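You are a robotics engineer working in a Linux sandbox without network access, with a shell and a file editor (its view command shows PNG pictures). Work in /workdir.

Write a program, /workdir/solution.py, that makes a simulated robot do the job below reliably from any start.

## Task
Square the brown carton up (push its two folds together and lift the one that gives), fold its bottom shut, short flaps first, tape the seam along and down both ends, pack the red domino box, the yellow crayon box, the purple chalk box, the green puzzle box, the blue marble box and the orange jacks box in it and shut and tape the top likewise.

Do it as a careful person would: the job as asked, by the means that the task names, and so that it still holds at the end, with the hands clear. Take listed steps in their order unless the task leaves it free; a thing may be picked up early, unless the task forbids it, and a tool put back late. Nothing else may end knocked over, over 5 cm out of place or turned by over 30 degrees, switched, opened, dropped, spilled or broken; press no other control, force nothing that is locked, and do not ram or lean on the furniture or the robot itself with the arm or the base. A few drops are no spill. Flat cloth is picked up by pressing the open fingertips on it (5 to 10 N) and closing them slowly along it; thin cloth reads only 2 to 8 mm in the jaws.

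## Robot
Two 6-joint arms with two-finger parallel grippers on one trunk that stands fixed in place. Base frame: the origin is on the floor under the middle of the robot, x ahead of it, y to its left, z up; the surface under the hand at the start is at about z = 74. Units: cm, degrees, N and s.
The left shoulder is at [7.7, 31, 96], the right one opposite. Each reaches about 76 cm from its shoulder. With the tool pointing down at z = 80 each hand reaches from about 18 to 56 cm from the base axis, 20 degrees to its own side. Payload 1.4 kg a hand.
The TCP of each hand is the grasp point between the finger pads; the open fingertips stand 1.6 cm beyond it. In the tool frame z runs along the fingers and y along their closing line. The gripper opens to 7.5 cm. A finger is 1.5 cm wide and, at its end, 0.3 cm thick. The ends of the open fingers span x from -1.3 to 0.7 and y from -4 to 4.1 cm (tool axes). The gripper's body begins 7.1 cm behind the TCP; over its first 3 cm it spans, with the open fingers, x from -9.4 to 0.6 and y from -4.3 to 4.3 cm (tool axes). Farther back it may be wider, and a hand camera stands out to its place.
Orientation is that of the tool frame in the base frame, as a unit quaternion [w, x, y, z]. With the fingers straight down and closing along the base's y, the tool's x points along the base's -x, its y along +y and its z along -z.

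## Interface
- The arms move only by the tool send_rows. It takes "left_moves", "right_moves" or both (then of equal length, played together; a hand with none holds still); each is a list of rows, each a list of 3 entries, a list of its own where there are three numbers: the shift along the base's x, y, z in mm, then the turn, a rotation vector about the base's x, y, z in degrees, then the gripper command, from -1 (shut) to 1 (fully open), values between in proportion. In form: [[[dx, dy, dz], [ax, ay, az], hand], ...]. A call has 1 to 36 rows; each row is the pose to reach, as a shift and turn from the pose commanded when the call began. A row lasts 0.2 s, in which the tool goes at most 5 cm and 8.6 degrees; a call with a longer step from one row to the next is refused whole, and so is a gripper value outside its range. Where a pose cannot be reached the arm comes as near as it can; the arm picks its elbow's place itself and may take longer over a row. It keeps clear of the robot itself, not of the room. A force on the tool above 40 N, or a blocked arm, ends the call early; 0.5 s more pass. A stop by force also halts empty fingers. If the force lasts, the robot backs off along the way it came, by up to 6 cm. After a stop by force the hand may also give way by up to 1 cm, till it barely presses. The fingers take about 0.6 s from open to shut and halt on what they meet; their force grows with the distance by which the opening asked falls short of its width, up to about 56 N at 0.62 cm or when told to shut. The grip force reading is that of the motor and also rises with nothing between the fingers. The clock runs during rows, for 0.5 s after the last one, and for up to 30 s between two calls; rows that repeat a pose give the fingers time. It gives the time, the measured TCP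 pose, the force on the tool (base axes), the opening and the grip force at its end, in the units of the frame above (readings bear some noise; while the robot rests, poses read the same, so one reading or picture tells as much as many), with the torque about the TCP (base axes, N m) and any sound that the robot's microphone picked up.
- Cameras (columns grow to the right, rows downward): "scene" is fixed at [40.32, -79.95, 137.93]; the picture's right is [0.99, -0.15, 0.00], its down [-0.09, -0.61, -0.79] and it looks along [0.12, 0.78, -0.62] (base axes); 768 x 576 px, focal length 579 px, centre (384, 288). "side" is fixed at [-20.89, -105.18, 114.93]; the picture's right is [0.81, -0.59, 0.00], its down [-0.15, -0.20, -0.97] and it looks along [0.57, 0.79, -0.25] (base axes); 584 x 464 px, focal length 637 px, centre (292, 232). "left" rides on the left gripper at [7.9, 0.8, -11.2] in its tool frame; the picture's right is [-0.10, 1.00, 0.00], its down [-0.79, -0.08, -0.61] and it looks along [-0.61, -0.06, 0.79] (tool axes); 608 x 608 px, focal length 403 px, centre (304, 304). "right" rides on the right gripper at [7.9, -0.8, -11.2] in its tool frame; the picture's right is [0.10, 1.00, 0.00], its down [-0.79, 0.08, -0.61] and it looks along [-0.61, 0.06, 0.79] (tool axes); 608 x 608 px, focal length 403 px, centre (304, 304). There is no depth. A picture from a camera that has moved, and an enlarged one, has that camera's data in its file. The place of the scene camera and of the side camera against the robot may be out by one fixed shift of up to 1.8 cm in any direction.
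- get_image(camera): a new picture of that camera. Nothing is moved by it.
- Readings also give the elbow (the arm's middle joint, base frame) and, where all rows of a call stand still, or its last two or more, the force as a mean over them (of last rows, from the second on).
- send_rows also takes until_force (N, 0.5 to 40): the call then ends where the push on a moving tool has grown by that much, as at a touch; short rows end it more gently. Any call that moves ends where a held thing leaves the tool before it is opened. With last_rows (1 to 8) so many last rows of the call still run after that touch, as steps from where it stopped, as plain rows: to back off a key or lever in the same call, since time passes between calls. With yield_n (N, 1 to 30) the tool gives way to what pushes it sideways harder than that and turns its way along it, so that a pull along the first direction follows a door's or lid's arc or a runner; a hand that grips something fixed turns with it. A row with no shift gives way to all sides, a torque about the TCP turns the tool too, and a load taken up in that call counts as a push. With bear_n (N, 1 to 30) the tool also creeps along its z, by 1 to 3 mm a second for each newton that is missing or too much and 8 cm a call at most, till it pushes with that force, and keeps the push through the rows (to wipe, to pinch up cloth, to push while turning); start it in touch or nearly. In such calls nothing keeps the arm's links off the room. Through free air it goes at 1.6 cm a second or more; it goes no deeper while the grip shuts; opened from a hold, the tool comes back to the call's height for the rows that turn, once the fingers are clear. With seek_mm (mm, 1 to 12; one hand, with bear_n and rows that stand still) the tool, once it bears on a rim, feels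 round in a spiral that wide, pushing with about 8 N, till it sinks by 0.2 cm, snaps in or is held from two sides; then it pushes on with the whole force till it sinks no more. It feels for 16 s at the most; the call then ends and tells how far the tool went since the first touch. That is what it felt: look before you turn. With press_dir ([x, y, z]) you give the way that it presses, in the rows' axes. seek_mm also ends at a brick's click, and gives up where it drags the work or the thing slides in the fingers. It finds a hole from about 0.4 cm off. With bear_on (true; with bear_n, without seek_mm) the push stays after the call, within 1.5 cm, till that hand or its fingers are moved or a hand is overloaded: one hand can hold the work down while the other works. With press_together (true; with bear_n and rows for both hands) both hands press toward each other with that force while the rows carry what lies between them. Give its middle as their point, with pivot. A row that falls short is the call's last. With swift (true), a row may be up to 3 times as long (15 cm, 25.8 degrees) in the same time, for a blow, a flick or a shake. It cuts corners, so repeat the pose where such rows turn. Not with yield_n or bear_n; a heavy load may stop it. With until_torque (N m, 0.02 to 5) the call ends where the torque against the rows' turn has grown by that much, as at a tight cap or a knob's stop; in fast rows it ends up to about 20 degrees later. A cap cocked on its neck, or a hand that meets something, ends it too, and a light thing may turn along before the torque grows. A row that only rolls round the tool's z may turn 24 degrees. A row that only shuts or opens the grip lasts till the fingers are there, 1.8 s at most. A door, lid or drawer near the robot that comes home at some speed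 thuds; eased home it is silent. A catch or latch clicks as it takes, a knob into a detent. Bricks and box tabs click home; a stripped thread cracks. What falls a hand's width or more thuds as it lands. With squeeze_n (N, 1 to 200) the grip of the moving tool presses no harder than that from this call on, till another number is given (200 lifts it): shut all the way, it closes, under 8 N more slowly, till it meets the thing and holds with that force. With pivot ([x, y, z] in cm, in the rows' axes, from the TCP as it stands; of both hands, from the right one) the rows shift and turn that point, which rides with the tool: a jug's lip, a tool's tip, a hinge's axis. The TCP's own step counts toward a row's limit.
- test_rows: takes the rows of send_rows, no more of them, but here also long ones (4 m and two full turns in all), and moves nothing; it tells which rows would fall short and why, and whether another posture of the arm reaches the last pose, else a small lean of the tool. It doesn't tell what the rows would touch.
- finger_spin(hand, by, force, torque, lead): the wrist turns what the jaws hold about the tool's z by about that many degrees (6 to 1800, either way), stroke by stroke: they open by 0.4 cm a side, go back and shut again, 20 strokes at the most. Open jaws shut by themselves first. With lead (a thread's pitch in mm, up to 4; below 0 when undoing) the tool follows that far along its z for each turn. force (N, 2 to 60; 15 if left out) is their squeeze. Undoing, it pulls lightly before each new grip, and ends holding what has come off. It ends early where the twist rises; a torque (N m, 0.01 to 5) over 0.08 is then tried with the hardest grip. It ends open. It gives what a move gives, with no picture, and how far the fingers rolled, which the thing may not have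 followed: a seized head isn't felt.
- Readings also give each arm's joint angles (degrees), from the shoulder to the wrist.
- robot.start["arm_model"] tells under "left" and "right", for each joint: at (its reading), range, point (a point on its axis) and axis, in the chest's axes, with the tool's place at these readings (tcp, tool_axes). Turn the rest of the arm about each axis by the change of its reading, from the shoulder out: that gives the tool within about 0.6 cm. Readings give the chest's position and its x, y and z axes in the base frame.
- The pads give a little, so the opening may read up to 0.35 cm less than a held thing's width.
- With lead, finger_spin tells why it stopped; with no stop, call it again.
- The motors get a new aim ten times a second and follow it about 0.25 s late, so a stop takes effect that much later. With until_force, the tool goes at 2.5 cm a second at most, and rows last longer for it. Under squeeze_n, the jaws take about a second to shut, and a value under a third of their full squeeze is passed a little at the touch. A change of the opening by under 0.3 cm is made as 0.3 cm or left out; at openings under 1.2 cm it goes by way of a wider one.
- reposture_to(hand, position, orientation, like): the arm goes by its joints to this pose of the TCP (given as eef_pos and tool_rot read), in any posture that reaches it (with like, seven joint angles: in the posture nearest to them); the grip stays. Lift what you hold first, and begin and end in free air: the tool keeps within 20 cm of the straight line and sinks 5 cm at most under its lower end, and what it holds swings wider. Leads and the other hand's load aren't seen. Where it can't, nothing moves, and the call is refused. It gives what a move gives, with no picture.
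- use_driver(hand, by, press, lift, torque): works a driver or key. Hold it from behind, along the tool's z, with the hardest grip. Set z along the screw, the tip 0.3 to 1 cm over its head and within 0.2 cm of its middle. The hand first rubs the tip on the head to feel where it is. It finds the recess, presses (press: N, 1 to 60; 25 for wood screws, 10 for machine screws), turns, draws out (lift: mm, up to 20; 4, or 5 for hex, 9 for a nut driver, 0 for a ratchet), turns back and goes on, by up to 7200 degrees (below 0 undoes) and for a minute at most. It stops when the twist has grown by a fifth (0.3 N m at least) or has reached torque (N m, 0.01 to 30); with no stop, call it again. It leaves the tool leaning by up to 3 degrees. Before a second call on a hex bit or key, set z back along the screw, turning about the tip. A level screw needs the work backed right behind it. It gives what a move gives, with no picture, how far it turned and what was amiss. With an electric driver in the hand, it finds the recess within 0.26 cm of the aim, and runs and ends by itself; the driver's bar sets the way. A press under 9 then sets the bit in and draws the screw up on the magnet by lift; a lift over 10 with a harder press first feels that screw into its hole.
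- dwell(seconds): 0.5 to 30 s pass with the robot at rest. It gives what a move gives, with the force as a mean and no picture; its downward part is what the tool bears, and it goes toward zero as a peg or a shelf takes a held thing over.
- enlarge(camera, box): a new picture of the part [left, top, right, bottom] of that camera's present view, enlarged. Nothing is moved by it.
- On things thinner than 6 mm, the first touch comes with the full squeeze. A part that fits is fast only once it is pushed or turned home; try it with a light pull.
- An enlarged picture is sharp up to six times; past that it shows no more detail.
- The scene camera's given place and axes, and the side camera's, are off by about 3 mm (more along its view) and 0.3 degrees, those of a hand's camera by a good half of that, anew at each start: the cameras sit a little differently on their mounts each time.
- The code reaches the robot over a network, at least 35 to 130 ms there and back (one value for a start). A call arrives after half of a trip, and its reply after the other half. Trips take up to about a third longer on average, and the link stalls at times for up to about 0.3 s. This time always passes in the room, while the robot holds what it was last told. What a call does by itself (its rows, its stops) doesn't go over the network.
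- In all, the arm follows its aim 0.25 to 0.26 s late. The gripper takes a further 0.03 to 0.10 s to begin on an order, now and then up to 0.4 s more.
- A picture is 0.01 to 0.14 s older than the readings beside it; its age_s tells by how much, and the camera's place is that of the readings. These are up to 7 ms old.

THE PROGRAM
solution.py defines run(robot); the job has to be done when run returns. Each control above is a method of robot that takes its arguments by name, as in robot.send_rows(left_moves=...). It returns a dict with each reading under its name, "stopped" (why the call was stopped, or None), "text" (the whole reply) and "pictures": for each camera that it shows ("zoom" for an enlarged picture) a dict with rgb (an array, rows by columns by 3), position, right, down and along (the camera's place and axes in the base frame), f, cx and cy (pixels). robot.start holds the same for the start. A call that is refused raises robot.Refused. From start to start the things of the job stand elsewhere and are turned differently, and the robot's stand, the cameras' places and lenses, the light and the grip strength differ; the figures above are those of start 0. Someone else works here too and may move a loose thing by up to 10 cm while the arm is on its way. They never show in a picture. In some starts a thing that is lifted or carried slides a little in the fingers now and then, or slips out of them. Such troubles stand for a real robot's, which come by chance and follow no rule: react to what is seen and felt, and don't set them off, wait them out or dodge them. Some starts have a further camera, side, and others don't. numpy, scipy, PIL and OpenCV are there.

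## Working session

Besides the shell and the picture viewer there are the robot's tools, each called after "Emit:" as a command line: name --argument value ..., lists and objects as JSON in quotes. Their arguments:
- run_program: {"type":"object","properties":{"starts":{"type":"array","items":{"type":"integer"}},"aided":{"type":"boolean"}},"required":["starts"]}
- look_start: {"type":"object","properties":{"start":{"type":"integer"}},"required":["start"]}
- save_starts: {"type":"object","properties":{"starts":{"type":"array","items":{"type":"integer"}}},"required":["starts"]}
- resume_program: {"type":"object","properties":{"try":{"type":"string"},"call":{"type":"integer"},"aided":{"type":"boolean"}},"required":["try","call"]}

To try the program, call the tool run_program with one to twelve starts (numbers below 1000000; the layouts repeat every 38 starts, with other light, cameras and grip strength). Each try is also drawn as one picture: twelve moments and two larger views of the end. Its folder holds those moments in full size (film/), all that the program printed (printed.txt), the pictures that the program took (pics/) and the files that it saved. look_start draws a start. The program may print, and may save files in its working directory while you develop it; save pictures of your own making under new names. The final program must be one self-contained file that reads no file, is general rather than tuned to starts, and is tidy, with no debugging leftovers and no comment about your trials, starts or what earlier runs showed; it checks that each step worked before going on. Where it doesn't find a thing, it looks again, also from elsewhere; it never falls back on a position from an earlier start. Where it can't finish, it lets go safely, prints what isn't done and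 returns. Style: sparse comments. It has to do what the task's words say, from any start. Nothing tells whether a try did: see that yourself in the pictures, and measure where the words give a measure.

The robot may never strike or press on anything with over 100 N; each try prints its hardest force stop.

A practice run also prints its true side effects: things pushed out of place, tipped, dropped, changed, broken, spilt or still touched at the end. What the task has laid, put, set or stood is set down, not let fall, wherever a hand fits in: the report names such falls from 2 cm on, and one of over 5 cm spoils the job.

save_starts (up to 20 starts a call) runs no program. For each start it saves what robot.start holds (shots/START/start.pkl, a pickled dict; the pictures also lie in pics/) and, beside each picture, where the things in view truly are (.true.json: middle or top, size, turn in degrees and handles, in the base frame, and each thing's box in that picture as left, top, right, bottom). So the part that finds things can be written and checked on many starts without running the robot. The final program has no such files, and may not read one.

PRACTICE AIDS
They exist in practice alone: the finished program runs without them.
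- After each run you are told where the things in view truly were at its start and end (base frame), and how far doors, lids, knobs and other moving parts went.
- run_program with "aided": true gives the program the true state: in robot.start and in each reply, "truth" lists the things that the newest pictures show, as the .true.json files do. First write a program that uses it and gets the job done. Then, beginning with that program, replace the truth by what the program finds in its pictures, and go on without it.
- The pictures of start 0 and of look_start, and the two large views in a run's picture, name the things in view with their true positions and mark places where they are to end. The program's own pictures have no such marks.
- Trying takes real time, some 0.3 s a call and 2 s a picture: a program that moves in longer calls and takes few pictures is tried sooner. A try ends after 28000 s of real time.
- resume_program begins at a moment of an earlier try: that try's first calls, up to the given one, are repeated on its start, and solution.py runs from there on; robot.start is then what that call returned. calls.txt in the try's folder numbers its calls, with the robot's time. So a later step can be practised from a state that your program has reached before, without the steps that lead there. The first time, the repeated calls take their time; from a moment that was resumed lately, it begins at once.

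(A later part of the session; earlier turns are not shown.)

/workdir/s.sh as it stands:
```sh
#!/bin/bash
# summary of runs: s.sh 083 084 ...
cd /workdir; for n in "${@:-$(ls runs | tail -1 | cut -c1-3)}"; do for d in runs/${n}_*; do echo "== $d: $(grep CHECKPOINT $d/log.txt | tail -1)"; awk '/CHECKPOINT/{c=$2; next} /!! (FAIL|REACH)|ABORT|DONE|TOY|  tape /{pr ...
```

Emit:
run_program --starts '[13,18,23,24,25,26,27,28]' --aided true

```text
start 13: the program ran to its end; ended at 2217 s after 1415 calls; force stops 0; side effects: none; picture: runs/106_start13/film.png
truly, at the start (base frame, cm): brown carton middle [43.5, -9.5, 74.2], turned -90.0 degrees; red domino box middle [33.8, 9.5, 75.7], turned -163.0 degrees; brown carton inside top [39.5, -9.5, 81.8], turned -90.0 degrees; yellow crayon box middle [47.8, 13.5, 75.1], turned -129.0 degrees; purple chalk box middle [62.7, 25.8, 75.3], turned -54.0 degrees; green puzzle box middle [60.8, 9.8, 75.8], turned -80.0 degrees; blue marble box middle [43.4, 25.0, 75.8], turned -143.0 degrees; orange jacks box middle [53.0, 33.1, 75.5], turned -38.0 degrees; brown carton front bottom flap middle [35.1, -9.5, 74.2], turned to 0.0 degrees (shut 90.0, open 0.0); brown carton left bottom flap middle [35.5, -6.0, 74.8], turned to 0.0 degrees (shut 90.0, open 0.0); brown carton back bottom flap middle [35.1, -24.5, 75.1], turned to 0.0 degrees (shut 90.0, open 0.0); brown carton left wall middle [43.5, -6.0, 74.8], turned to 2.0 degrees (shut 90.0, open 0.0); brown carton right bottom flap middle [35.5, -28.0, 74.4], turned to -0.0 degrees (shut 90.0, open 0.0); brown carton back wall middle [43.5, -24.5, 75.1], turned to 178.0 degrees (shut 90.0, open 0.0); pink gift tray middle [45.0, 67.8, 76.5],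 turned -90.0 degrees; brown carton right wall middle [43.5, -28.0, 74.4], turned to 2.0 degrees (shut 90.0, open 0.0)
truly, at the end (base frame, cm): brown carton middle [51.2, -13.2, 78.7], turned -92.0 degrees; red domino box middle [40.0, -17.0, 76.4], turned 84.0 degrees; brown carton inside top [43.5, -12.9, 74.8], turned -92.0 degrees; yellow crayon box middle [46.7, -17.9, 75.8], turned 84.0 degrees; purple chalk box middle [46.4, -8.9, 76.0], turned 85.0 degrees; green puzzle box middle [39.6, -7.9, 76.5], turned -94.0 degrees; blue marble box middle [46.7, -14.0, 78.9], turned -91.0 degrees; orange jacks box middle [39.9, -13.0, 79.7], turned -92.0 degrees; red tape gun middle [43.9, -51.6, 76.9], turned 10.0 degrees; brown carton right wall middle [43.1, -23.9, 78.7], turned to 91.2 degrees (shut 90.0, open 0.0); brown carton right bottom flap middle [43.3, -20.1, 74.5], turned to 89.7 degrees (shut 90.0, open 0.0); brown carton left top flap middle [43.7, -5.4, 82.9], turned to 90.0 degrees (shut 90.0, open 0.0); brown carton left wall middle [43.9, -1.6, 78.7], turned to 91.2 degrees (shut 90.0, open 0.0); brown carton back top flap middle [39.6, -12.4, 83.3], turned to 90.1 degrees (shut 90.0, open 0.0); brown carton back wall middle [35.8, -12.3, 78.7], turned to 88.8 degrees (shut 90.0, open 0.0); brown carton front top flap middle [47.4, -13.1, 83.3], turned to 90.3 degrees (shut 90.0, open 0.0)
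truly, parts that move: brown carton front bottom flap turns from 90 (shut) to 0 (open) degrees: 0 at the start, -1.5 to 90.3 on the way, 90 at the end; brown carton left bottom flap turns from 90 (shut) to 0 (open) degrees: 0 at the start, 0 to 127.2 on the way, 89.7 at the end; brown carton back bottom flap turns from 90 (shut) to 0 (open) degrees: 0 at the start, -1.7 to 90.3 on the way, 90 at the end; brown carton left wall turns from 90 (shut) to 0 (open) degrees: 2 at the start, 2 to 134.8 on the way, 91.2 at the end; brown carton right bottom flap turns from 90 (shut) to 0 (open) degrees: -0 at the start, -0 to 125.9 on the way, 89.7 at the end; brown carton back wall turns from 90 (shut) to 0 (open) degrees: 178 at the start, 45.2 to 178 on the way, 88.8 at the end; brown carton right wall turns from 90 (shut) to 0 (open) degrees: 2 at the start, 2 to 134.8 on the way, 91.2 at the end; brown carton left top flap turns from 90 (shut) to 0 (open) degrees: 0 at the start, 0 to 125.3 on the way, 90 at the end

start 18: the program ran to its end; ended at 1120 s after 763 calls; force stops 0; side effects: none; picture: runs/106_start18/film.png
truly, at the start (base frame, cm): brown carton middle [54.0, -15.9, 74.2], turned -116.0 degrees; red domino box middle [36.9, 8.9, 75.7], turned 11.0 degrees; brown carton inside top [50.5, -14.1, 81.8], turned -116.0 degrees; yellow crayon box middle [64.1, 3.6, 75.1], turned -106.0 degrees; purple chalk box middle [70.1, 20.6, 75.3], turned 112.0 degrees; green puzzle box middle [44.7, 19.1, 75.8], turned 168.0 degrees; blue marble box middle [48.8, 10.5, 75.8], turned 167.0 degrees; orange jacks box middle [54.8, 24.7, 75.5], turned 96.0 degrees; brown carton back bottom flap middle [39.8, -25.5, 75.1], turned to 0.0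 degrees (shut 90.0, open 0.0); brown carton right bottom flap middle [38.6, -28.9, 74.4], turned to -0.0 degrees (shut 90.0, open 0.0); brown carton front bottom flap middle [46.5, -12.1, 74.2], turned to 0.0 degrees (shut 90.0, open 0.0); brown carton left bottom flap middle [48.4, -9.2, 74.8], turned to 0.0 degrees (shut 90.0, open 0.0); brown carton back wall middle [47.3, -29.3, 75.1], turned to 178.0 degrees (shut 90.0, open 0.0); brown carton right wall middle [45.7, -32.4, 74.4], turned to 2.0 degrees (shut 90.0, open 0.0); brown carton left wall middle [55.6, -12.7, 74.8], turned to 2.0 degrees (shut 90.0, open 0.0); brown carton back top flap middle [54.8, -33.0, 75.1], turned to 0.0 degrees (shut 90.0, open 0.0)
truly, at the end (base frame, cm): brown carton middle [52.3, -12.2, 86.1], turned 109.0 degrees; red domino box middle [36.9, 8.9, 75.7], turned 11.0 degrees; brown carton inside top [45.0, -14.8, 90.1], turned 109.0 degrees; yellow crayon box middle [64.1, 3.6, 75.1], turned -106.0 degrees; purple chalk box middle [70.1, 20.6, 75.3], turned 112.0 degrees; green puzzle box middle [44.7, 19.1, 75.8], turned 168.0 degrees; blue marble box middle [48.8, 10.5, 75.8], turned 167.0 degrees; orange jacks box middle [54.8, 24.7, 75.5], turned 96.0 degrees; brown carton right wall middle [41.3, -4.2, 86.1], turned to 89.4 degrees (shut 90.0, open 0.0); brown carton right bottom flap middle [42.5, -7.8, 90.3], turned to 89.9 degrees (shut 90.0, open 0.0); brown carton left bottom flap middle [47.5, -21.6, 90.3], turned to 89.9 degrees (shut 90.0, open 0.0); brown carton left wall middle [48.7, -25.2, 86.1], turned to 89.4 degrees (shut 90.0, open 0.0); brown carton back bottom flap middle [41.3, -15.9, 90.7], turned to 90.1 degrees (shut 90.0, open 0.0); brown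 carton right top flap middle [41.3, -4.1, 78.1], turned to -0.1 degrees (shut 90.0, open 0.0); brown carton front bottom flap middle [48.7, -13.5, 90.7], turned to 90.2 degrees (shut 90.0, open 0.0); brown carton back wall middle [37.8, -17.2, 86.1], turned to 90.6 degrees (shut 90.0, open 0.0)
truly, parts that move: brown carton back bottom flap turns from 90 (shut) to 0 (open) degrees: 0 at the start, -1.2 to 90.3 on the way, 90.1 at the end; brown carton right bottom flap turns from 90 (shut) to 0 (open) degrees: -0 at the start, -0 to 125.4 on the way, 89.9 at the end; brown carton front bottom flap turns from 90 (shut) to 0 (open) degrees: 0 at the start, -1.4 to 90.4 on the way, 90.2 at the end; brown carton left bottom flap turns from 90 (shut) to 0 (open) degrees: 0 at the start, 0 to 125.8 on the way, 89.9 at the end; brown carton back wall turns from 90 (shut) to 0 (open) degrees: 178 at the start, 57.1 to 178 on the way, 90.6 at the end; brown carton right wall turns from 90 (shut) to 0 (open) degrees: 2 at the start, 2 to 135 on the way, 89.4 at the end; brown carton left wall turns from 90 (shut) to 0 (open) degrees: 2 at the start, 2 to 135 on the way, 89.4 at the end; brown carton back top flap turns from 90 (shut) to 0 (open) degrees: 0 at the start, -0.4 to 18.3 on the way, 7.4 at the end

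start 23: the program ran to its end; ended at 2373 s after 1484 calls; force stops 0; side effects: none; picture: runs/106_start23/film.png
truly, at the start (base frame, cm): brown carton middle [51.9, -13.2, 74.2], turned -72.0 degrees; red domino box middle [36.5, 8.1, 75.7], turned -160.0 degrees; brown carton inside top [48.2, -14.4, 81.8], turned -72.0 degrees; yellow crayon box middle [53.4, 7.3, 75.1], turned -84.0 degrees; purple chalk box middle [62.9, 9.5, 75.3], turned 106.0 degrees; green puzzle box middle [53.0, 18.7, 75.8], turned 163.0 degrees; blue marble box middle [41.6, 27.4, 75.8], turned 52.0 degrees; orange jacks box middle [67.5, 26.3, 75.5], turned 87.0 degrees; brown carton left bottom flap middle [43.2, -12.3, 74.8], turned to 0.0 degrees (shut 90.0, open 0.0); brown carton front bottom flap middle [44.0, -15.8, 74.2], turned to 0.0 degrees (shut 90.0, open 0.0); brown carton left wall middle [50.9, -9.8, 74.8], turned to 2.0 degrees (shut 90.0, open 0.0); pink gift tray middle [50.0, 62.8, 76.5], turned -90.0 degrees; brown carton back bottom flap middle [48.6, -30.0, 75.1], turned to 0.0 degrees (shut 90.0, open 0.0); brown carton left top flap middle [58.5, -7.4, 74.8], turned to 0.0 degrees (shut 90.0, open 0.0); brown carton right bottom flap middle [50.0, -33.3, 74.4], turned to -0.0 degrees (shut 90.0, open 0.0); brown carton front top flap middle [59.9, -10.6, 74.2], turned to 0.0 degrees (shut 90.0, open 0.0)
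truly, at the end (base frame, cm): brown carton middle [51.2, -13.6, 78.7], turned -90.0 degrees; red domino box middle [40.3, -17.8, 76.4], turned 93.0 degrees; brown carton inside top [43.6, -13.6, 74.8], turned -90.0 degrees; yellow crayon box middle [47.0, -18.3, 75.8], turned 87.0 degrees; purple chalk box middle [46.4, -9.3, 76.0], turned -92.0 degrees; green puzzle box middle [40.2, -7.8, 76.5], turned 79.0 degrees; blue marble box middle [46.8, -14.2, 78.9], turned 90.0 degrees; orange jacks box middle [40.4, -13.7, 79.7], turned 88.0 degrees; brown carton left top flap middle [43.4, -5.9, 82.9], turned to 90.0 degrees (shut 90.0, open 0.0); brown carton left wall middle [43.6, -2.1, 78.7], turned to 92.4 degrees (shut 90.0, open 0.0); brown carton back top flap middle [39.7, -12.9, 83.3], turned to 90.1 degrees (shut 90.0, open 0.0); brown carton back wall middle [35.9, -12.9, 78.7], turned to 87.6 degrees (shut 90.0, open 0.0); brown carton left bottom flap middle [43.4, -5.9, 74.5], turned to 89.7 degrees (shut 90.0, open 0.0); brown carton front top flap middle [47.4, -13.6, 83.3], turned to 90.3 degrees (shut 90.0, open 0.0); brown carton back bottom flap middle [39.7, -12.9, 74.2], turned to 90.0 degrees (shut 90.0, open 0.0); brown carton right top flap middle [43.7, -20.6, 82.9], turned to 90.0 degrees (shut 90.0, open 0.0)
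truly, parts that move: brown carton left bottom flap turns from 90 (shut) to 0 (open) degrees: 0 at the start, 0 to 122.3 on the way, 89.7 at the end; brown carton front bottom flap turns from 90 (shut) to 0 (open) degrees: 0 at the start, -1.5 to 90.3 on the way, 90 at the end; brown carton left wall turns from 90 (shut) to 0 (open) degrees: 2 at the start, 2 to 135 on the way, 92.4 at the end; brown carton back bottom flap turns from 90 (shut) to 0 (open) degrees: 0 at the start, -1.3 to 90.3 on the way, 90 at the end; brown carton left top flap turns from 90 (shut) to 0 (open) degrees: 0 at the start, -1.2 to 126.2 on the way, 90 at the end; brown carton right bottom flap turns from 90 (shut) to 0 (open) degrees: -0 at the start, -0 to 128.9 on the way, 89.7 at the end; brown carton front top flap turns from 90 (shut) to 0 (open) degrees: 0 at the start, -12.9 to 90.4 on the way, 90.3 at the end; brown carton back wall turns from 90 (shut) to 0 (open) degrees: 178 at the start, 54.7 to 178 on the way, 87.6 at the end

start 24: the program ran to its end; ended at 1157 s after 746 calls; force stops 0; side effects: none; picture: runs/106_start24/film.png
truly, at the start (base frame, cm): brown carton middle [51.5, -6.4, 74.2], turned -112.0 degrees; red domino box middle [39.5, 17.5, 75.7], turned -87.0 degrees; brown carton inside top [47.9, -4.9, 81.8], turned -112.0 degrees; yellow crayon box middle [67.3, 12.2, 75.1], turned 81.0 degrees; purple chalk box middle [65.4, 27.3, 75.3], turned -119.0 degrees; green puzzle box middle [49.8, 13.3, 75.8], turned 33.0 degrees; blue marble box middle [48.6, 29.9, 75.8], turned -82.0 degrees; orange jacks box middle [36.3, 29.7, 75.5], turned 143.0 degrees; brown carton back bottom flap middle [38.1, -17.1, 75.1], turned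 to 0.0 degrees (shut 90.0, open 0.0); brown carton front bottom flap middle [43.8, -3.2, 74.2], turned to 0.0 degrees (shut 90.0, open 0.0); brown carton right bottom flap middle [37.2, -20.5, 74.4], turned to -0.0 degrees (shut 90.0, open 0.0); brown carton left bottom flap middle [45.5, -0.1, 74.8], turned to 0.0 degrees (shut 90.0, open 0.0); brown carton back wall middle [45.9, -20.3, 75.1], turned to 178.0 degrees (shut 90.0, open 0.0); brown carton right wall middle [44.5, -23.5, 74.4], turned to 2.0 degrees (shut 90.0, open 0.0); brown carton left wall middle [52.9, -3.1, 74.8], turned to 2.0 degrees (shut 90.0, open 0.0); brown carton back top flap middle [53.6, -23.4, 75.1], turned to 0.0 degrees (shut 90.0, open 0.0)
truly, at the end (base frame, cm): brown carton middle [53.5, -11.7, 86.1], turned 113.0 degrees; red domino box middle [39.5, 17.5, 75.7], turned -87.0 degrees; brown carton inside top [46.4, -14.7, 90.1], turned 113.0 degrees; yellow crayon box middle [67.3, 12.2, 75.1], turned 81.0 degrees; purple chalk box middle [65.4, 27.3, 75.3], turned -119.0 degrees; green puzzle box middle [49.8, 13.3, 75.8], turned 33.0 degrees; blue marble box middle [48.6, 29.9, 75.8], turned -82.0 degrees; orange jacks box middle [36.3, 29.7, 75.5], turned 143.0 degrees; brown carton left bottom flap middle [49.2, -21.8, 90.3], turned to 89.8 degrees (shut 90.0, open 0.0); brown carton right wall middle [42.2, -4.6, 86.1], turned to 91.7 degrees (shut 90.0, open 0.0); brown carton left wall middle [50.8, -25.2, 86.1], turned to 91.7 degrees (shut 90.0, open 0.0); brown carton right bottom flap middle [43.8, -8.1, 90.3], turned to 89.9 degrees (shut 90.0, open 0.0); brown carton back bottom flap middle [43.0, -16.6, 90.7], turned to 90.1 degrees (shut 90.0, open 0.0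); brown carton back wall middle [39.5, -18.1, 86.1], turned to 88.3 degrees (shut 90.0, open 0.0); brown carton right top flap middle [42.2, -4.6, 78.1], turned to -0.1 degrees (shut 90.0, open 0.0); brown carton front bottom flap middle [50.0, -13.2, 90.7], turned to 90.2 degrees (shut 90.0, open 0.0)
truly, parts that move: brown carton back bottom flap turns from 90 (shut) to 0 (open) degrees: 0 at the start, -1 to 90.3 on the way, 90.1 at the end; brown carton front bottom flap turns from 90 (shut) to 0 (open) degrees: 0 at the start, -1.5 to 90.3 on the way, 90.2 at the end; brown carton right bottom flap turns from 90 (shut) to 0 (open) degrees: -0 at the start, -0 to 123.8 on the way, 89.9 at the end; brown carton left bottom flap turns from 90 (shut) to 0 (open) degrees: 0 at the start, 0 to 125.6 on the way, 89.8 at the end; brown carton back wall turns from 90 (shut) to 0 (open) degrees: 178 at the start, 45 to 178 on the way, 88.3 at the end; brown carton right wall turns from 90 (shut) to 0 (open) degrees: 2 at the start, 2 to 135 on the way, 91.7 at the end; brown carton left wall turns from 90 (shut) to 0 (open) degrees: 2 at the start, 2 to 135 on the way, 91.7 at the end; brown carton back top flap turns from 90 (shut) to 0 (open) degrees: 0 at the start, -1.3 to 16.6 on the way, 6.3 at the end

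start 25: the program ran to its end; ended at 2250 s after 1416 calls; force stops 0; side effects: none; picture: runs/106_start25/film.png
truly, at the start (base frame, cm): brown carton middle [44.1, -17.1, 74.2], turned -76.0 degrees; red domino box middle [36.0, 4.6, 75.7], turned 98.0 degrees; brown carton inside top [40.2, -18.1, 81.8], turned -76.0 degrees; yellow crayon box middle [64.3, -17.4, 75.1], turned 7.0 degrees; purple chalk box middle [63.3, 19.0, 75.3], turned 87.0 degrees; green puzzle box middle [44.8, 12.9, 75.8], turned 8.0 degrees; blue marble box middle [49.9, 25.5, 75.8], turned 139.0 degrees; orange jacks box middle [57.1, 0.7, 75.5], turned 11.0 degrees; brown carton front bottom flap middle [36.0, -19.1, 74.2], turned to 0.0 degrees (shut 90.0, open 0.0); brown carton left bottom flap middle [35.5, -15.6, 74.8], turned to 0.0 degrees (shut 90.0, open 0.0); brown carton back bottom flap middle [39.7, -33.7, 75.1], turned to 0.0 degrees (shut 90.0, open 0.0); brown carton left wall middle [43.2, -13.7, 74.8], turned to 2.0 degrees (shut 90.0, open 0.0); brown carton back wall middle [47.8, -31.6, 75.1], turned to 178.0 degrees (shut 90.0, open 0.0); brown carton right bottom flap middle [40.9, -37.0, 74.4], turned to -0.0 degrees (shut 90.0, open 0.0); brown carton right wall middle [48.7, -35.0, 74.4], turned to 2.0 degrees (shut 90.0, open 0.0); brown carton left top flap middle [51.0, -11.7, 74.8], turned to 0.0 degrees (shut 90.0, open 0.0)
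truly, at the end (base frame, cm): brown carton middle [51.5, -13.4, 78.7], turned -92.0 degrees; red domino box middle [40.3, -17.5, 76.4], turned -93.0 degrees; brown carton inside top [43.9, -13.1, 74.8], turned -92.0 degrees; yellow crayon box middle [47.3, -18.4, 75.8], turned -93.0 degrees; purple chalk box middle [46.7, -9.3, 76.0], turned 92.0 degrees; green puzzle box middle [39.4, -8.2, 76.5], turned 86.0 degrees; blue marble box middle [47.1, -13.8, 78.9], turned -87.0 degrees; orange jacks box middle [40.6, -13.1, 79.7], turned 90.0 degrees; brown carton right top flap middle [43.8, -20.3, 82.9], turned to 90.0 degrees (shut 90.0, open 0.0); brown carton right wall middle [43.5, -24.1, 78.7], turned to 91.4 degrees (shut 90.0, open 0.0); brown carton back top flap middle [40.0, -12.7, 83.3], turned to 90.1 degrees (shut 90.0, open 0.0); brown carton right bottom flap middle [43.8, -20.3, 74.5], turned to 89.7 degrees (shut 90.0, open 0.0); brown carton back wall middle [36.2, -12.6, 78.7], turned to 88.6 degrees (shut 90.0, open 0.0); brown carton front top flap middle [47.7, -13.2, 83.3], turned to 90.3 degrees (shut 90.0, open 0.0); red tape gun middle [57.8, -61.2, 76.9], turned -11.0 degrees; brown carton back bottom flap middle [40.0, -12.7, 74.2], turned to 90.0 degrees (shut 90.0, open 0.0)
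truly, parts that move: brown carton front bottom flap turns from 90 (shut) to 0 (open) degrees: 0 at the start, -1.5 to 90.4 on the way, 90 at the end; brown carton left bottom flap turns from 90 (shut) to 0 (open) degrees: 0 at the start, 0 to 124.1 on the way, 89.7 at the end; brown carton back bottom flap turns from 90 (shut) to 0 (open) degrees: 0 at the start, -0.6 to 90.3 on the way, 90 at the end; brown carton left wall turns from 90 (shut) to 0 (open) degrees: 2 at the start, 2 to 135 on the way, 91.4 at the end; brown carton back wall turns from 90 (shut) to 0 (open) degrees: 178 at the start, 53.5 to 178 on the way, 88.6 at the end; brown carton right bottom flap turns from 90 (shut) to 0 (open) degrees: -0 at the start, -0 to 124.7 on the way, 89.7 at the end; brown carton right wall turns from 90 (shut) to 0 (open) degrees: 2 at the start, 2 to 135 on the way, 91.4 at the end; brown carton left top flap turns from 90 (shut) to 0 (open) degrees: 0 at the start, 0 to 125.8 on the way, 90 at the end

start 26: the program ran to its end; ended at 2626 s after 1674 calls; force stops 0; side effects: none; picture: runs/106_start26/film.png
truly, at the start (base frame, cm): brown carton middle [53.1, -24.1, 74.2], turned -83.0 degrees; red domino box middle [46.7, 6.0, 75.7], turned -175.0 degrees; brown carton inside top [49.1, -24.6, 81.8], turned -83.0 degrees; yellow crayon box middle [56.4, 2.9, 75.1], turned 87.0 degrees; purple chalk box middle [45.9, -0.8, 75.3], turned -178.0 degrees; green puzzle box middle [64.4, 22.9, 75.8], turned -128.0 degrees; blue marble box middle [53.9, 13.5, 75.8], turned -14.0 degrees; orange jacks box middle [65.0, -4.5, 75.5], turned 50.0 degrees; brown carton left bottom flap middle [44.7, -21.7, 74.8], turned to 0.0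 degrees (shut 90.0, open 0.0); brown carton front bottom flap middle [44.8, -25.2, 74.2], turned to 0.0 degrees (shut 90.0, open 0.0); brown carton left wall middle [52.6, -20.6, 74.8], turned to 2.0 degrees (shut 90.0, open 0.0); brown carton back bottom flap middle [46.7, -40.1, 75.1], turned to 0.0 degrees (shut 90.0, open 0.0); brown carton right bottom flap middle [47.5, -43.5, 74.4], turned to -0.0 degrees (shut 90.0, open 0.0); brown carton back wall middle [55.0, -39.0, 75.1], turned to 178.0 degrees (shut 90.0, open 0.0); brown carton left top flap middle [60.6, -19.6, 74.8], turned to 0.0 degrees (shut 90.0, open 0.0); brown carton front top flap middle [61.4, -23.0, 74.2], turned to 0.0 degrees (shut 90.0, open 0.0)
truly, at the end (base frame, cm): brown carton middle [57.1, -13.4, 78.7], turned -94.0 degrees; red domino box middle [45.6, -17.3, 76.4], turned 85.0 degrees; brown carton inside top [49.5, -12.9, 74.8], turned -94.0 degrees; yellow crayon box middle [52.4, -17.8, 75.8], turned -97.0 degrees; purple chalk box middle [52.8, -8.8, 76.1], turned -94.0 degrees; green puzzle box middle [45.7, -7.9, 76.5], turned -96.0 degrees; blue marble box middle [53.0, -14.0, 78.9], turned 89.0 degrees; orange jacks box middle [46.5, -12.9, 79.7], turned 87.0 degrees; red tape gun middle [59.6, -61.2, 76.9], turned 11.0 degrees; brown carton right wall middle [48.7, -24.0, 78.7], turned to 90.4 degrees (shut 90.0, open 0.0); brown carton right top flap middle [49.0, -20.2, 82.9], turned to 90.0 degrees (shut 90.0, open 0.0); brown carton right bottom flap middle [49.0, -20.2, 74.5], turned to 89.7 degrees (shut 90.0, open 0.0)
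truly, parts that move: brown carton left bottom flap turns from 90 (shut) to 0 (open) degrees: 0 at the start, -0.3 to 115.4 on the way, 89.7 at the end; brown carton front bottom flap turns from 90 (shut) to 0 (open) degrees: 0 at the start, -1.5 to 90.4 on the way, 90 at the end; brown carton left wall turns from 90 (shut) to 0 (open) degrees: 2 at the start, 2 to 134.3 on the way, 90.4 at the end; brown carton back bottom flap turns from 90 (shut) to 0 (open) degrees: 0 at the start, -4 to 90.3 on the way, 90 at the end; brown carton right bottom flap turns from 90 (shut) to 0 (open) degrees: -0 at the start, -0 to 129.9 on the way, 89.7 at the end; brown carton back wall turns from 90 (shut) to 0 (open) degrees: 178 at the start, 45.7 to 178 on the way, 89.6 at the end; brown carton left top flap turns from 90 (shut) to 0 (open) degrees: 0 at the start, -0.8 to 125.8 on the way, 90 at the end; brown carton front top flap turns from 90 (shut) to 0 (open) degrees: 0 at the start, -1.5 to 90.3 on the way, 90.3 at the end

start 27: the program ran to its end; ended at 2044 s after 1395 calls; force stops 0; side effects: none; picture: runs/106_start27/film.png
truly, at the start (base frame, cm): brown carton middle [35.1, -14.1, 74.2], turned -93.0 degrees; red domino box middle [38.8, 30.7, 75.7], turned -163.0 degrees; brown carton inside top [31.2, -13.9, 81.8], turned -93.0 degrees; yellow crayon box middle [47.8, 8.9, 75.1], turned 102.0 degrees; purple chalk box middle [50.9, 19.6, 75.3], turned -179.0 degrees; green puzzle box middle [60.2, 2.2, 75.8], turned 2.0 degrees; blue marble box middle [34.5, 14.9, 75.8], turned 140.0 degrees; orange jacks box middle [62.1, 26.3, 75.5], turned -4.0 degrees; brown carton left bottom flap middle [27.3, -10.1, 74.8], turned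 to 0.0 degrees (shut 90.0, open 0.0); brown carton left wall middle [35.3, -10.6, 74.8], turned to 2.0 degrees (shut 90.0, open 0.0); brown carton front bottom flap middle [26.8, -13.6, 74.2], turned to 0.0 degrees (shut 90.0, open 0.0); brown carton left top flap middle [43.3, -11.0, 74.8], turned to 0.0 degrees (shut 90.0, open 0.0); brown carton front top flap middle [43.5, -14.6, 74.2], turned to 0.0 degrees (shut 90.0, open 0.0); brown carton back bottom flap middle [25.9, -28.6, 75.1], turned to 0.0 degrees (shut 90.0, open 0.0); brown carton back wall middle [34.3, -29.1, 75.1], turned to 178.0 degrees (shut 90.0, open 0.0); brown carton back top flap middle [42.6, -29.5, 75.1], turned to 0.0 degrees (shut 90.0, open 0.0)
truly, at the end (base frame, cm): brown carton middle [51.1, -12.8, 78.7], turned -91.0 degrees; red domino box middle [40.1, -17.5, 76.4], turned 88.0 degrees; brown carton inside top [43.4, -12.7, 74.8], turned -91.0 degrees; yellow crayon box middle [47.0, -17.8, 75.8], turned -92.0 degrees; purple chalk box middle [46.6, -8.4, 76.1], turned -85.0 degrees; green puzzle box middle [39.4, -8.2, 76.5], turned 90.0 degrees; blue marble box middle [46.9, -13.7, 78.9], turned -89.0 degrees; orange jacks box middle [40.5, -13.0, 79.7], turned 91.0 degrees; red tape gun middle [39.9, -48.6, 76.9], turned 22.0 degrees; brown carton left top flap middle [43.4, -5.2, 82.9], turned to 90.0 degrees (shut 90.0, open 0.0); brown carton back top flap middle [39.6, -12.4, 83.3], turned to 90.1 degrees (shut 90.0, open 0.0); brown carton left wall middle [43.5, -1.4, 78.7], turned to 91.0 degrees (shut 90.0, open 0.0); brown carton back wall middle [35.7, -12.4, 78.7], turned to 89.0 degrees (shut 90.0, open 0.0); brown carton front top flap middle [47.3, -12.8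, 83.3], turned to 90.3 degrees (shut 90.0, open 0.0); brown carton left bottom flap middle [43.4, -5.2, 74.5], turned to 89.7 degrees (shut 90.0, open 0.0); brown carton right top flap middle [43.4, -20.0, 82.9], turned to 90.0 degrees (shut 90.0, open 0.0)
truly, parts that move: brown carton left bottom flap turns from 90 (shut) to 0 (open) degrees: 0 at the start, 0 to 121.5 on the way, 89.7 at the end; brown carton left wall turns from 90 (shut) to 0 (open) degrees: 2 at the start, 2 to 135 on the way, 91 at the end; brown carton front bottom flap turns from 90 (shut) to 0 (open) degrees: 0 at the start, -1.4 to 90.4 on the way, 90 at the end; brown carton left top flap turns from 90 (shut) to 0 (open) degrees: 0 at the start, 0 to 125.9 on the way, 90 at the end; brown carton front top flap turns from 90 (shut) to 0 (open) degrees: 0 at the start, -1.4 to 90.4 on the way, 90.3 at the end; brown carton back bottom flap turns from 90 (shut) to 0 (open) degrees: 0 at the start, -1.3 to 90.3 on the way, 90 at the end; brown carton back wall turns from 90 (shut) to 0 (open) degrees: 178 at the start, 45 to 178 on the way, 89 at the end; brown carton back top flap turns from 90 (shut) to 0 (open) degrees: 0 at the start, -1.6 to 90.3 on the way, 90.1 at the end

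start 28: the program ran to its end; ended at 548 s after 325 calls; force stops 0; side effects: none; picture: runs/106_start28/film.png
truly, at the start (base frame, cm): brown carton middle [50.1, -8.5, 74.2], turned -105.0 degrees; red domino box middle [41.0, 20.7, 75.7], turned -34.0 degrees; brown carton inside top [46.2, -7.4, 81.8], turned -105.0 degrees; yellow crayon box middle [51.9, 18.2, 75.1], turned -89.0 degrees; purple chalk box middle [71.6, 28.1, 75.3], turned -96.0 degrees; green puzzle box middle [65.1, 7.8, 75.8], turned -74.0 degrees; blue marble box middle [63.1, 36.7, 75.8], turned 146.0 degrees; orange jacks box middle [51.9, 34.2, 75.5], turned -167.0 degrees; brown carton back bottom flap middle [38.0, -20.7, 75.1], turned to 0.0 degrees (shut 90.0, open 0.0); brown carton front bottom flap middle [42.0, -6.2, 74.2], turned to 0.0 degrees (shut 90.0, open 0.0); brown carton left bottom flap middle [43.3, -3.0, 74.8], turned to 0.0 degrees (shut 90.0, open 0.0); brown carton right bottom flap middle [37.5, -24.2, 74.4], turned to -0.0 degrees (shut 90.0, open 0.0); brown carton back wall middle [46.1, -22.9, 75.1], turned to 178.0 degrees (shut 90.0, open 0.0); brown carton left wall middle [51.0, -5.1, 74.8], turned to 2.0 degrees (shut 90.0, open 0.0); brown carton right wall middle [45.2, -26.3, 74.4], turned to 2.0 degrees (shut 90.0, open 0.0); brown carton back top flap middle [54.2, -25.1, 75.1], turned to 0.0 degrees (shut 90.0, open 0.0)
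truly, at the end (base frame, cm): brown carton middle [33.4, -20.2, 86.1], turned -38.0 degrees; red domino box middle [41.0, 20.7, 75.7], turned -34.0 degrees; yellow crayon box middle [51.9, 18.2, 75.1], turned -89.0 degrees; purple chalk box middle [71.6, 28.1, 75.3], turned -96.0 degrees; green puzzle box middle [65.1, 7.8, 75.8], turned -74.0 degrees; blue marble box middle [63.1, 36.7, 75.8], turned 146.0 degrees; orange jacks box middle [51.9, 34.2, 75.5], turned -167.0 degrees; brown carton left bottom flap middle [31.8, -10.4, 94.1], turned to 1.3 degrees (shut 90.0, open 0.0); brown carton left wall middle [31.8, -10.3, 86.1], turned to 59.7 degrees (shut 90.0, open 0.0); brown carton front bottom flap middle [33.4, -20.1, 94.5], turned to 0.8 degrees (shut 90.0, open 0.0); brown carton left top flap middle [31.8, -10.3, 78.2], turned to 0.0 degrees (shut 90.0, open 0.0); brown carton back bottom flap middle [47.6, -14.4, 94.5], turned to 0.5 degrees (shut 90.0, open 0.0); brown carton back wall middle [47.6, -14.4, 86.1], turned to 120.3 degrees (shut 90.0, open 0.0); brown carton front top flap middle [33.4, -20.2, 77.8], turned to 0.2 degrees (shut 90.0, open 0.0); brown carton right bottom flap middle [49.2, -24.3, 94.1], turned to -0.4 degrees (shut 90.0, open 0.0); brown carton back top flap middle [47.5, -14.5, 77.8], turned to 1.1 degrees (shut 90.0, open 0.0)
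truly, parts that move: brown carton back bottom flap turns from 90 (shut) to 0 (open) degrees: 0 at the start, -0.9 to 1.8 on the way, 0.5 at the end; brown carton front bottom flap turns from 90 (shut) to 0 (open) degrees: 0 at the start, -2.9 to 0.8 on the way, 0.8 at the end; brown carton left bottom flap turns from 90 (shut) to 0 (open) degrees: 0 at the start, -0.5 to 3.9 on the way, 1.3 at the end; brown carton right bottom flap turns from 90 (shut) to 0 (open) degrees: -0 at the start, -0.4 to 2.9 on the way, -0.4 at the end; brown carton back wall turns from 90 (shut) to 0 (open) degrees: 178 at the start, 55.1 to 178 on the way, 120.3 at the end; brown carton left wall turns from 90 (shut) to 0 (open) degrees: 2 at the start, 2 to 135 on the way, 59.7 at the end; brown carton right wall turns from 90 (shut) to 0 (open) degrees: 2 at the start, 2 to 135 on the way, 59.7 at the end; brown carton back top flap turns from 90 (shut) to 0 (open) degrees: 0 at the start, 0 to 2.7 on the way, 1.1 at the end
```

```bash
cd /workdir; EX='TOY\|  tape ' ./s.sh
```

```text
== runs/106_start13: CHECKPOINT end call 1410 t 2207.7 real 2214
  [end]DONE
== runs/106_start18: CHECKPOINT taped call 525 t 729.0 real 841
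  [taped]  !! FAIL turn_over:2329>tumble:2022 the carton has slipped out of the hands
  [taped]  !! FAIL turn_over:2329>tumble:2022 the carton has slipped out of the hands
  [taped]  !! FAIL turn_over:2329>tumble:2022 the carton has slipped out of the hands
  [taped]  !! FAIL turn_over:2329>tumble:2022 the carton has slipped out of the hands
  [taped]  !! FAIL turn_over:2329>tumble:2022 the carton has slipped out of the hands
  [taped]ABORT Failure('the carton has slipped out of the hands') [('main', 2695), ('_persisting', 2681), ('persist', 2448), ('g', 2675), ('turn_over', 2329), ('tumble', 2022)]
== runs/106_start23: CHECKPOINT end call 1478 t 2360.3 real 2224
  [end]DONE
== runs/106_start24: CHECKPOINT taped call 510 t 739.6 real 822
  [taped]  !! FAIL turn_over:2329>tumble:2022 the carton has slipped out of the hands
  [taped]  !! FAIL turn_over:2329>tumble:2022 the carton has slipped out of the hands
  [taped]  !! FAIL turn_over:2329>tumble:2022 the carton has slipped out of the hands
  [taped]  !! FAIL turn_over:2329>tumble:2022 the carton has slipped out of the hands
  [taped]  !! FAIL turn_over:2329>tumble:2022 the carton has slipped out of the hands
  [taped]ABORT Failure('the carton has slipped out of the hands') [('main', 2695), ('_persisting', 2681), ('persist', 2448), ('g', 2675), ('turn_over', 2329), ('tumble', 2022)]
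== runs/106_start25: CHECKPOINT end call 1410 t 2234.2 real 2177
  [survey]  !! FAIL move_toy:1485>take:1320 stopped in row 5 (right hand): the held thing left the tool; the commanded pose is now the measured 
  [end]DONE
== runs/106_start26: CHECKPOINT end call 1669 t 2614.3 real 2469
  [taped]  !! FAIL turn_over:2329>tumble:2022 the carton has slipped out of the hands
  [blue]  !! FAIL take:1296>plan:1348 the orange has moved
  [end]DONE
== runs/106_start27: CHECKPOINT end call 1391 t 2038.8 real 2016
  [purple]  !! FAIL move_toy:1485>take:1311 row 1 (row 1: the arm would meet the robot's body; short by 0.5 cm and 0.0 degrees)
  [purple]  !! FAIL let_go:1390>send:728 right hand would fall short: row 1, 2, 3, 4 (row 1: the arm would meet the robot's body; short by 2.
  [purple]  !! FAIL back_off:840>send:728 right hand would fall short: row 1 (row 1: the arm would meet the robot's body; short by 0.6 cm and 
  [purple]  !! FAIL back_off:840>send:728 right hand would fall short: row 1 (row 1: the arm would meet the robot's body; short by 1.4 cm and 
  [end]DONE
== runs/106_start28: CHECKPOINT stand call 176 t 305.3 real 372
  [stand]  !! FAIL approach:1493>travel:876 the right hand cannot reach [ 42. -36.  97.]
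  [stand]  !! FAIL recover:2423>see_carton:1178 the carton is not to be seen as it should be
  [stand]  !! FAIL recover:2423>see_carton:1178 the carton is not to be seen as it should be
  [stand]  !! FAIL recover:2423>see_carton:1178 the carton is not to be seen as it should be
  [stand]  !! FAIL recover:2423>see_carton:1178 the carton is not to be seen as it should be
  [stand]ABORT Failure('the carton is not to be seen as it should be') [('main', 2695), ('_persisting', 2681), ('persist', 2447), ('g', 2675), ('<lambda>', 2680), ('recover', 2423), ('
```

```bash
cd /workdir; for s in 18 24 26 13; do echo == $s; grep -n "tumble" runs/106_start$s/trace.txt | head -$([ $s = 13 ] && echo 12 || echo 9) | cut -c1-210; done; sed -n '/CHECKPOINT taped /,$p' runs/106_start18/log.txt | cut -c1-200 | head -8
```

```text
== 18
327:526 tumble:2011>jaws:848 l [ 30.4   1.7 101.5] e[-0.  -0.2 -0.1] r1 w5.59 r [ 39.5 -26.7 100.7] e[-0.1  0.1 -0.2] r0 w0.0
330:534 turn_over:2329>tumble:2013 l [42.2 -0.1 87.6] e[ 0.2 -0.1  0.2] r0 w5.59 r [ 42.2 -25.4  87.3] e[-0.3  0.2 -0.6] r1 w0.0
331:535 tumble:2014>settle:822 l [42.  -0.  87.3] e[ 0.  -0.  -0.1] r0 w5.59 r [ 42.4 -25.7  87.8] e[-0.1 -0.  -0. ] r0 w0.0
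332:536 turn_over:2329>tumble:2015 l [41.6 -1.4 87.9] e[-0.4 -0.2  0.5] r2 w5.59 p[ 0. -6.  0.] r [ 42.6 -24.3  88.2] e[0.1 0.1 0.3] r1 w0.0 p[-0.  6. -0.]
333:537 turn_over:2329>tumble:2019 l [41.7 -1.3 91.9] e[-0.4  0.1 -0.6] r1 w5.62 p[ 0. -6.  0.] r [ 42.7 -24.   93.2] e[0.2 0.2 0.3] r1 w0.0 p[-0.  6. -0.]
334:538 turn_over:2329>tumble:2019 l [43.8 -5.2 94.2] e[-0.9 -2.   2. ] r7 w5.59 p[ 0. -6. -0.] r [ 45.2 -24.3  94.8] e[-0.2  1.8  1.9] r4 w0.0 p[-0.  6.  0.]
335:539 turn_over:2329>tumble:2021 l [44.9  1.3 93. ] e[ 0.2 -0.1 -0.2] r1 w5.59 r [ 45.2 -30.8  94. ] e[-0.2 -0.   0.1] r1 w0.0
359:580 tumble:2011>jaws:848 l [ 29.7   1.9 101.7] e[-0.2 -0.1  0.1] r0 w5.59 r [ 28.3 -20.  105.3] e[ 0.  -0.1 -0.1] r0 w0.0
362:588 turn_over:2329>tumble:2013 l [41.8 -0.2 87.5] e[ 0.1 -0.   0.1] r0 w5.59 r [ 42.2 -25.6  87.4] e[-0.1  0.2 -0.5] r1 w0.0
== 24
312:511 tumble:2011>jaws:848 l [ 32.8  -0.7 105.3] e[-0.   0.  -0.1] r0 w5.59 r [ 41.6 -27.3 100.8] e[0.1 0.1 0. ] r0 w0.0
315:519 turn_over:2329>tumble:2013 l [43.1  0.5 87.3] e[ 0.2  0.1 -0.1] r0 w5.59 r [ 41.8 -25.1  87.6] e[-0.2  0.  -0.3] r1 w0.0
316:520 tumble:2014>settle:822 l [42.6  0.5 87. ] e[-0.2  0.1 -0.4] r1 w5.59 r [ 42.  -25.1  87.5] e[-0.   0.  -0.3] r0 w0.0
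317:521 tumble:2014>settle:822 l [43.   0.3 87.7] e[ 0.2 -0.1  0.3] r1 w5.59 r [ 41.9 -25.1  87.8] e[-0.1  0.  -0. ] r0 w0.0
318:522 tumble:2014>settle:822 l [42.7  0.5 87.2] e[-0.1  0.1 -0.2] r0 w5.59
319:523 turn_over:2329>tumble:2015 l [42.6 -1.2 87.8] e[-0.2 -0.4  0.4] r2 w5.59 p[-0. -6.  0.] r [ 42.1 -23.7  88.2] e[0.1 0.3 0.4] r2 w0.0 p[ 0.  6. -0.]
320:524 turn_over:2329>tumble:2019 l [41.8 -1.4 91.1] e[-1.  -0.3 -1.4] r3 w5.62 p[-0. -6.  0.] r [ 42.5 -23.4  93.4] e[0.5 0.2 0.4] r2 w0.0 p[ 0.  6. -0.]
321:525 turn_over:2329>tumble:2019 l [44.2 -5.1 93.6] e[-1.1 -2.   1.5] r6 w5.59 p[-0. -6.  0.] r [ 44.8 -23.9  94.5] e[-0.2  1.7  1.5] r3 w0.0 p[ 0.  6. -0.]
322:526 turn_over:2329>tumble:2021 l [45.3  1.5 92.8] e[-0.  -0.2 -0.2] r0 w5.59 r [ 44.9 -30.3  93.9] e[-0.   0.1 -0.1] r1 w0.0
== 26
450:686 tumble:2011>jaws:848 l [ 35.6   1.  101.5] e[ 0.  -0.  -0.1] r1 w5.6 r [ 46.5 -26.4 100.9] e[0.4 0.3 0.1] r1 w0.0
453:694 turn_over:2329>tumble:2013 l [48.3 -0.2 87.8] e[ 0.2 -0.3  0.2] r0 w5.6 r [ 48.9 -25.5  87.7] e[-0.   0.  -0.2] r0 w0.0
454:695 tumble:2014>settle:822 l [48.1  0.1 87.5] e[-0.   0.1 -0. ] r0 w5.6
455:696 tumble:2014>settle:822 r [ 49.2 -25.5  88. ] e[ 0.4 -0.   0.2] r1 w0.0
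456:697 tumble:2014>settle:822 r [ 48.7 -25.4  87.6] e[-0.2  0.1 -0.2] r1 w0.0
457:698 turn_over:2329>tumble:2015 l [47.9 -1.6 88.5] e[-0.3 -0.5  0.9] r2 w5.6 p[ 0. -6.  0.] r [ 48.6 -23.9  87.7] e[-0.3  0.4 -0.2] r2 w0.0 p[-0.  6. -0.]
458:699 turn_over:2329>tumble:2019 l [47.5 -1.9 91. ] e[-0.7 -0.3 -1.7] r3 w5.6 p[ 0. -6.  0.] r [ 49.3 -23.7  92.6] e[ 0.5  0.1 -0.4] r2 w0.0 p[-0.  6. -0.]
459:700 turn_over:2329>tumble:2019 l [47.8 -4.9 92.1] e[-1.2 -1.5 -0.2] r4 w5.6 p[ 0. -6. -0.] r [ 50.3 -24.5  93.8] e[0.7 1.2 1. ] r4 w0.0 p[-0.  6.  0.]
460:701 turn_over:2329>tumble:2021 l [48.9  1.6 93.1] e[ 0.1  0.  -0.2] r0 w5.6 r [ 50.8 -30.9  93.3] e[ 1.1 -0.2 -0.5] r2 w0.0
== 13
324:556 tumble:2011>jaws:848 l [ 32.2  -1.  105.1] e[ 0.1 -0.2 -0.4] r0 w5.6 r [ 40.6 -27.3 100.9] e[-0.   0.1  0.1] r0 w0.0
327:564 turn_over:2329>tumble:2013 l [41.3  0.4 87. ] e[ 0.   0.3 -0.3] r0 w5.6 r [ 41.2 -25.4  87.6] e[-0.1  0.  -0.2] r0 w0.0
328:565 tumble:2014>settle:822 l [41.2  0.1 87.1] e[-0.1 -0.  -0.2] r0 w5.6 r [ 41.2 -25.4  87.6] e[-0.1  0.  -0.2] r0 w0.0
329:566 tumble:2014>settle:822 r [ 41.5 -25.4  88. ] e[0.2 0.  0.1] r1 w0.0
330:567 tumble:2014>settle:822 r [ 41.3 -25.5  87.9] e[-0.  -0.1  0. ] r0 w0.0
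331:568 turn_over:2329>tumble:2015 l [40.8 -1.4 87.4] e[-0.5 -0.2  0.1] r1 w5.61 p[ 0. -6.  0.] r [ 41.6 -24.   88.3] e[0.3 0.3 0.5] r1 w0.0 p[-0.  6. -0.]
332:569 turn_over:2329>tumble:2019 l [41.  -1.4 91.8] e[-0.3 -0.  -0.6] r1 w5.61 p[ 0. -6.  0.] r [ 41.8 -23.9  93. ] e[0.5 0.1 0.1] r2 w0.0 p[-0.  6. -0.]
333:570 turn_over:2329>tumble:2019 l [43.8 -3.4 91.7] e[-0.4 -0.1 -0.3] r1 w5.61 p[ 0. -6. -0.] r [ 44.8 -26.   93.4] e[ 0.3 -0.1  0.4] r2 w0.0 p[-0.  6.  0.]
334:571 turn_over:2329>tumble:2019 l [47.  -5.6 91.9] e[ 0.1 -0.4  0. ] r2 w5.6 p[ 0. -6. -0.] r [ 49.4 -28.2  92.9] e[ 1.6 -0.4 -0.1] r6 w0.0 p[-0.  6.  0.]
335:572 turn_over:2329>tumble:2019 l [49.4 -7.7 92. ] e[-0.3 -0.7 -0.1] r2 w5.6 p[ 0. -6. -0.] r [ 54.8 -30.4  92.8] e[ 3.7 -0.8 -0.2] r11 w0.0 p[-0.  6.  0.]
336:573 turn_over:2329>tumble:2023 l [49.4 -7.6 84.3] e[-0.2 -0.5  1.2] r0 w5.6 p[ 0. -6. -0.] r [ 52.3 -30.4  84.2] e[ 1.2 -0.7  0.2] r4 w0.0 p[-0.  6.  0.]
337:574 turn_over:2329>tumble:2024 l [49.7 -5.9 83.3] e[ 0.1 -0.6  0.3] r1 w5.6 r [ 53.7 -32.1  83.8] e[ 2.6 -0.7 -0.2] r9 w0.0
CHECKPOINT taped call 525 t 729.0 real 841
  !! FAIL turn_over:2329>tumble:2022 the carton has slipped out of the hands
  see g:2675>recover:2423 (43.9,-12.9,-88)->(46.0,-15.6,-74) r-90 w90 n866 sh0.52 sc0.24 v3 | [52.2, -13.1, 86.1] yaw 107.0 tilt 90 wall 89.4 bbf=90 fbf=90 lbf=90 rbf=90
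  see slide:1618>clamp:1596 (43.0,-13.0,-90)->(43.6,-13.1,-88) r-90 w90 n889 sh0.58 sc0.19 v3 | [50.2, -12.6, 86.1] yaw 93.0 tilt 90 wall 89.4 bbf=90 fbf=90 lbf=90 rbf=90
  !! FAIL turn_over:2329>tumble:2022 the carton has slipped out of the hands
  see g:2675>recover:2423 (43.6,-13.1,-88)->(43.7,-15.0,-78) r-90 w90 n851 sh0.55 sc0.19 v3 | [50.1, -13.1, 86.1] yaw 103.0 tilt 90 wall 89.4 bbf=90 fbf=90 lbf=90 rbf=90
  see slide:1618>clamp:1596 (43.0,-13.0,-90)->(43.6,-13.1,-88) r-90 w90 n889 sh0.57 sc0.18 v3 | [50.1, -12.7, 86.1] yaw 92.0 tilt 90 wall 89.4 bbf=90 fbf=90 lbf=90 rbf=90
  !! FAIL turn_over:2329>tumble:2022 the carton has slipped out of the hands
```

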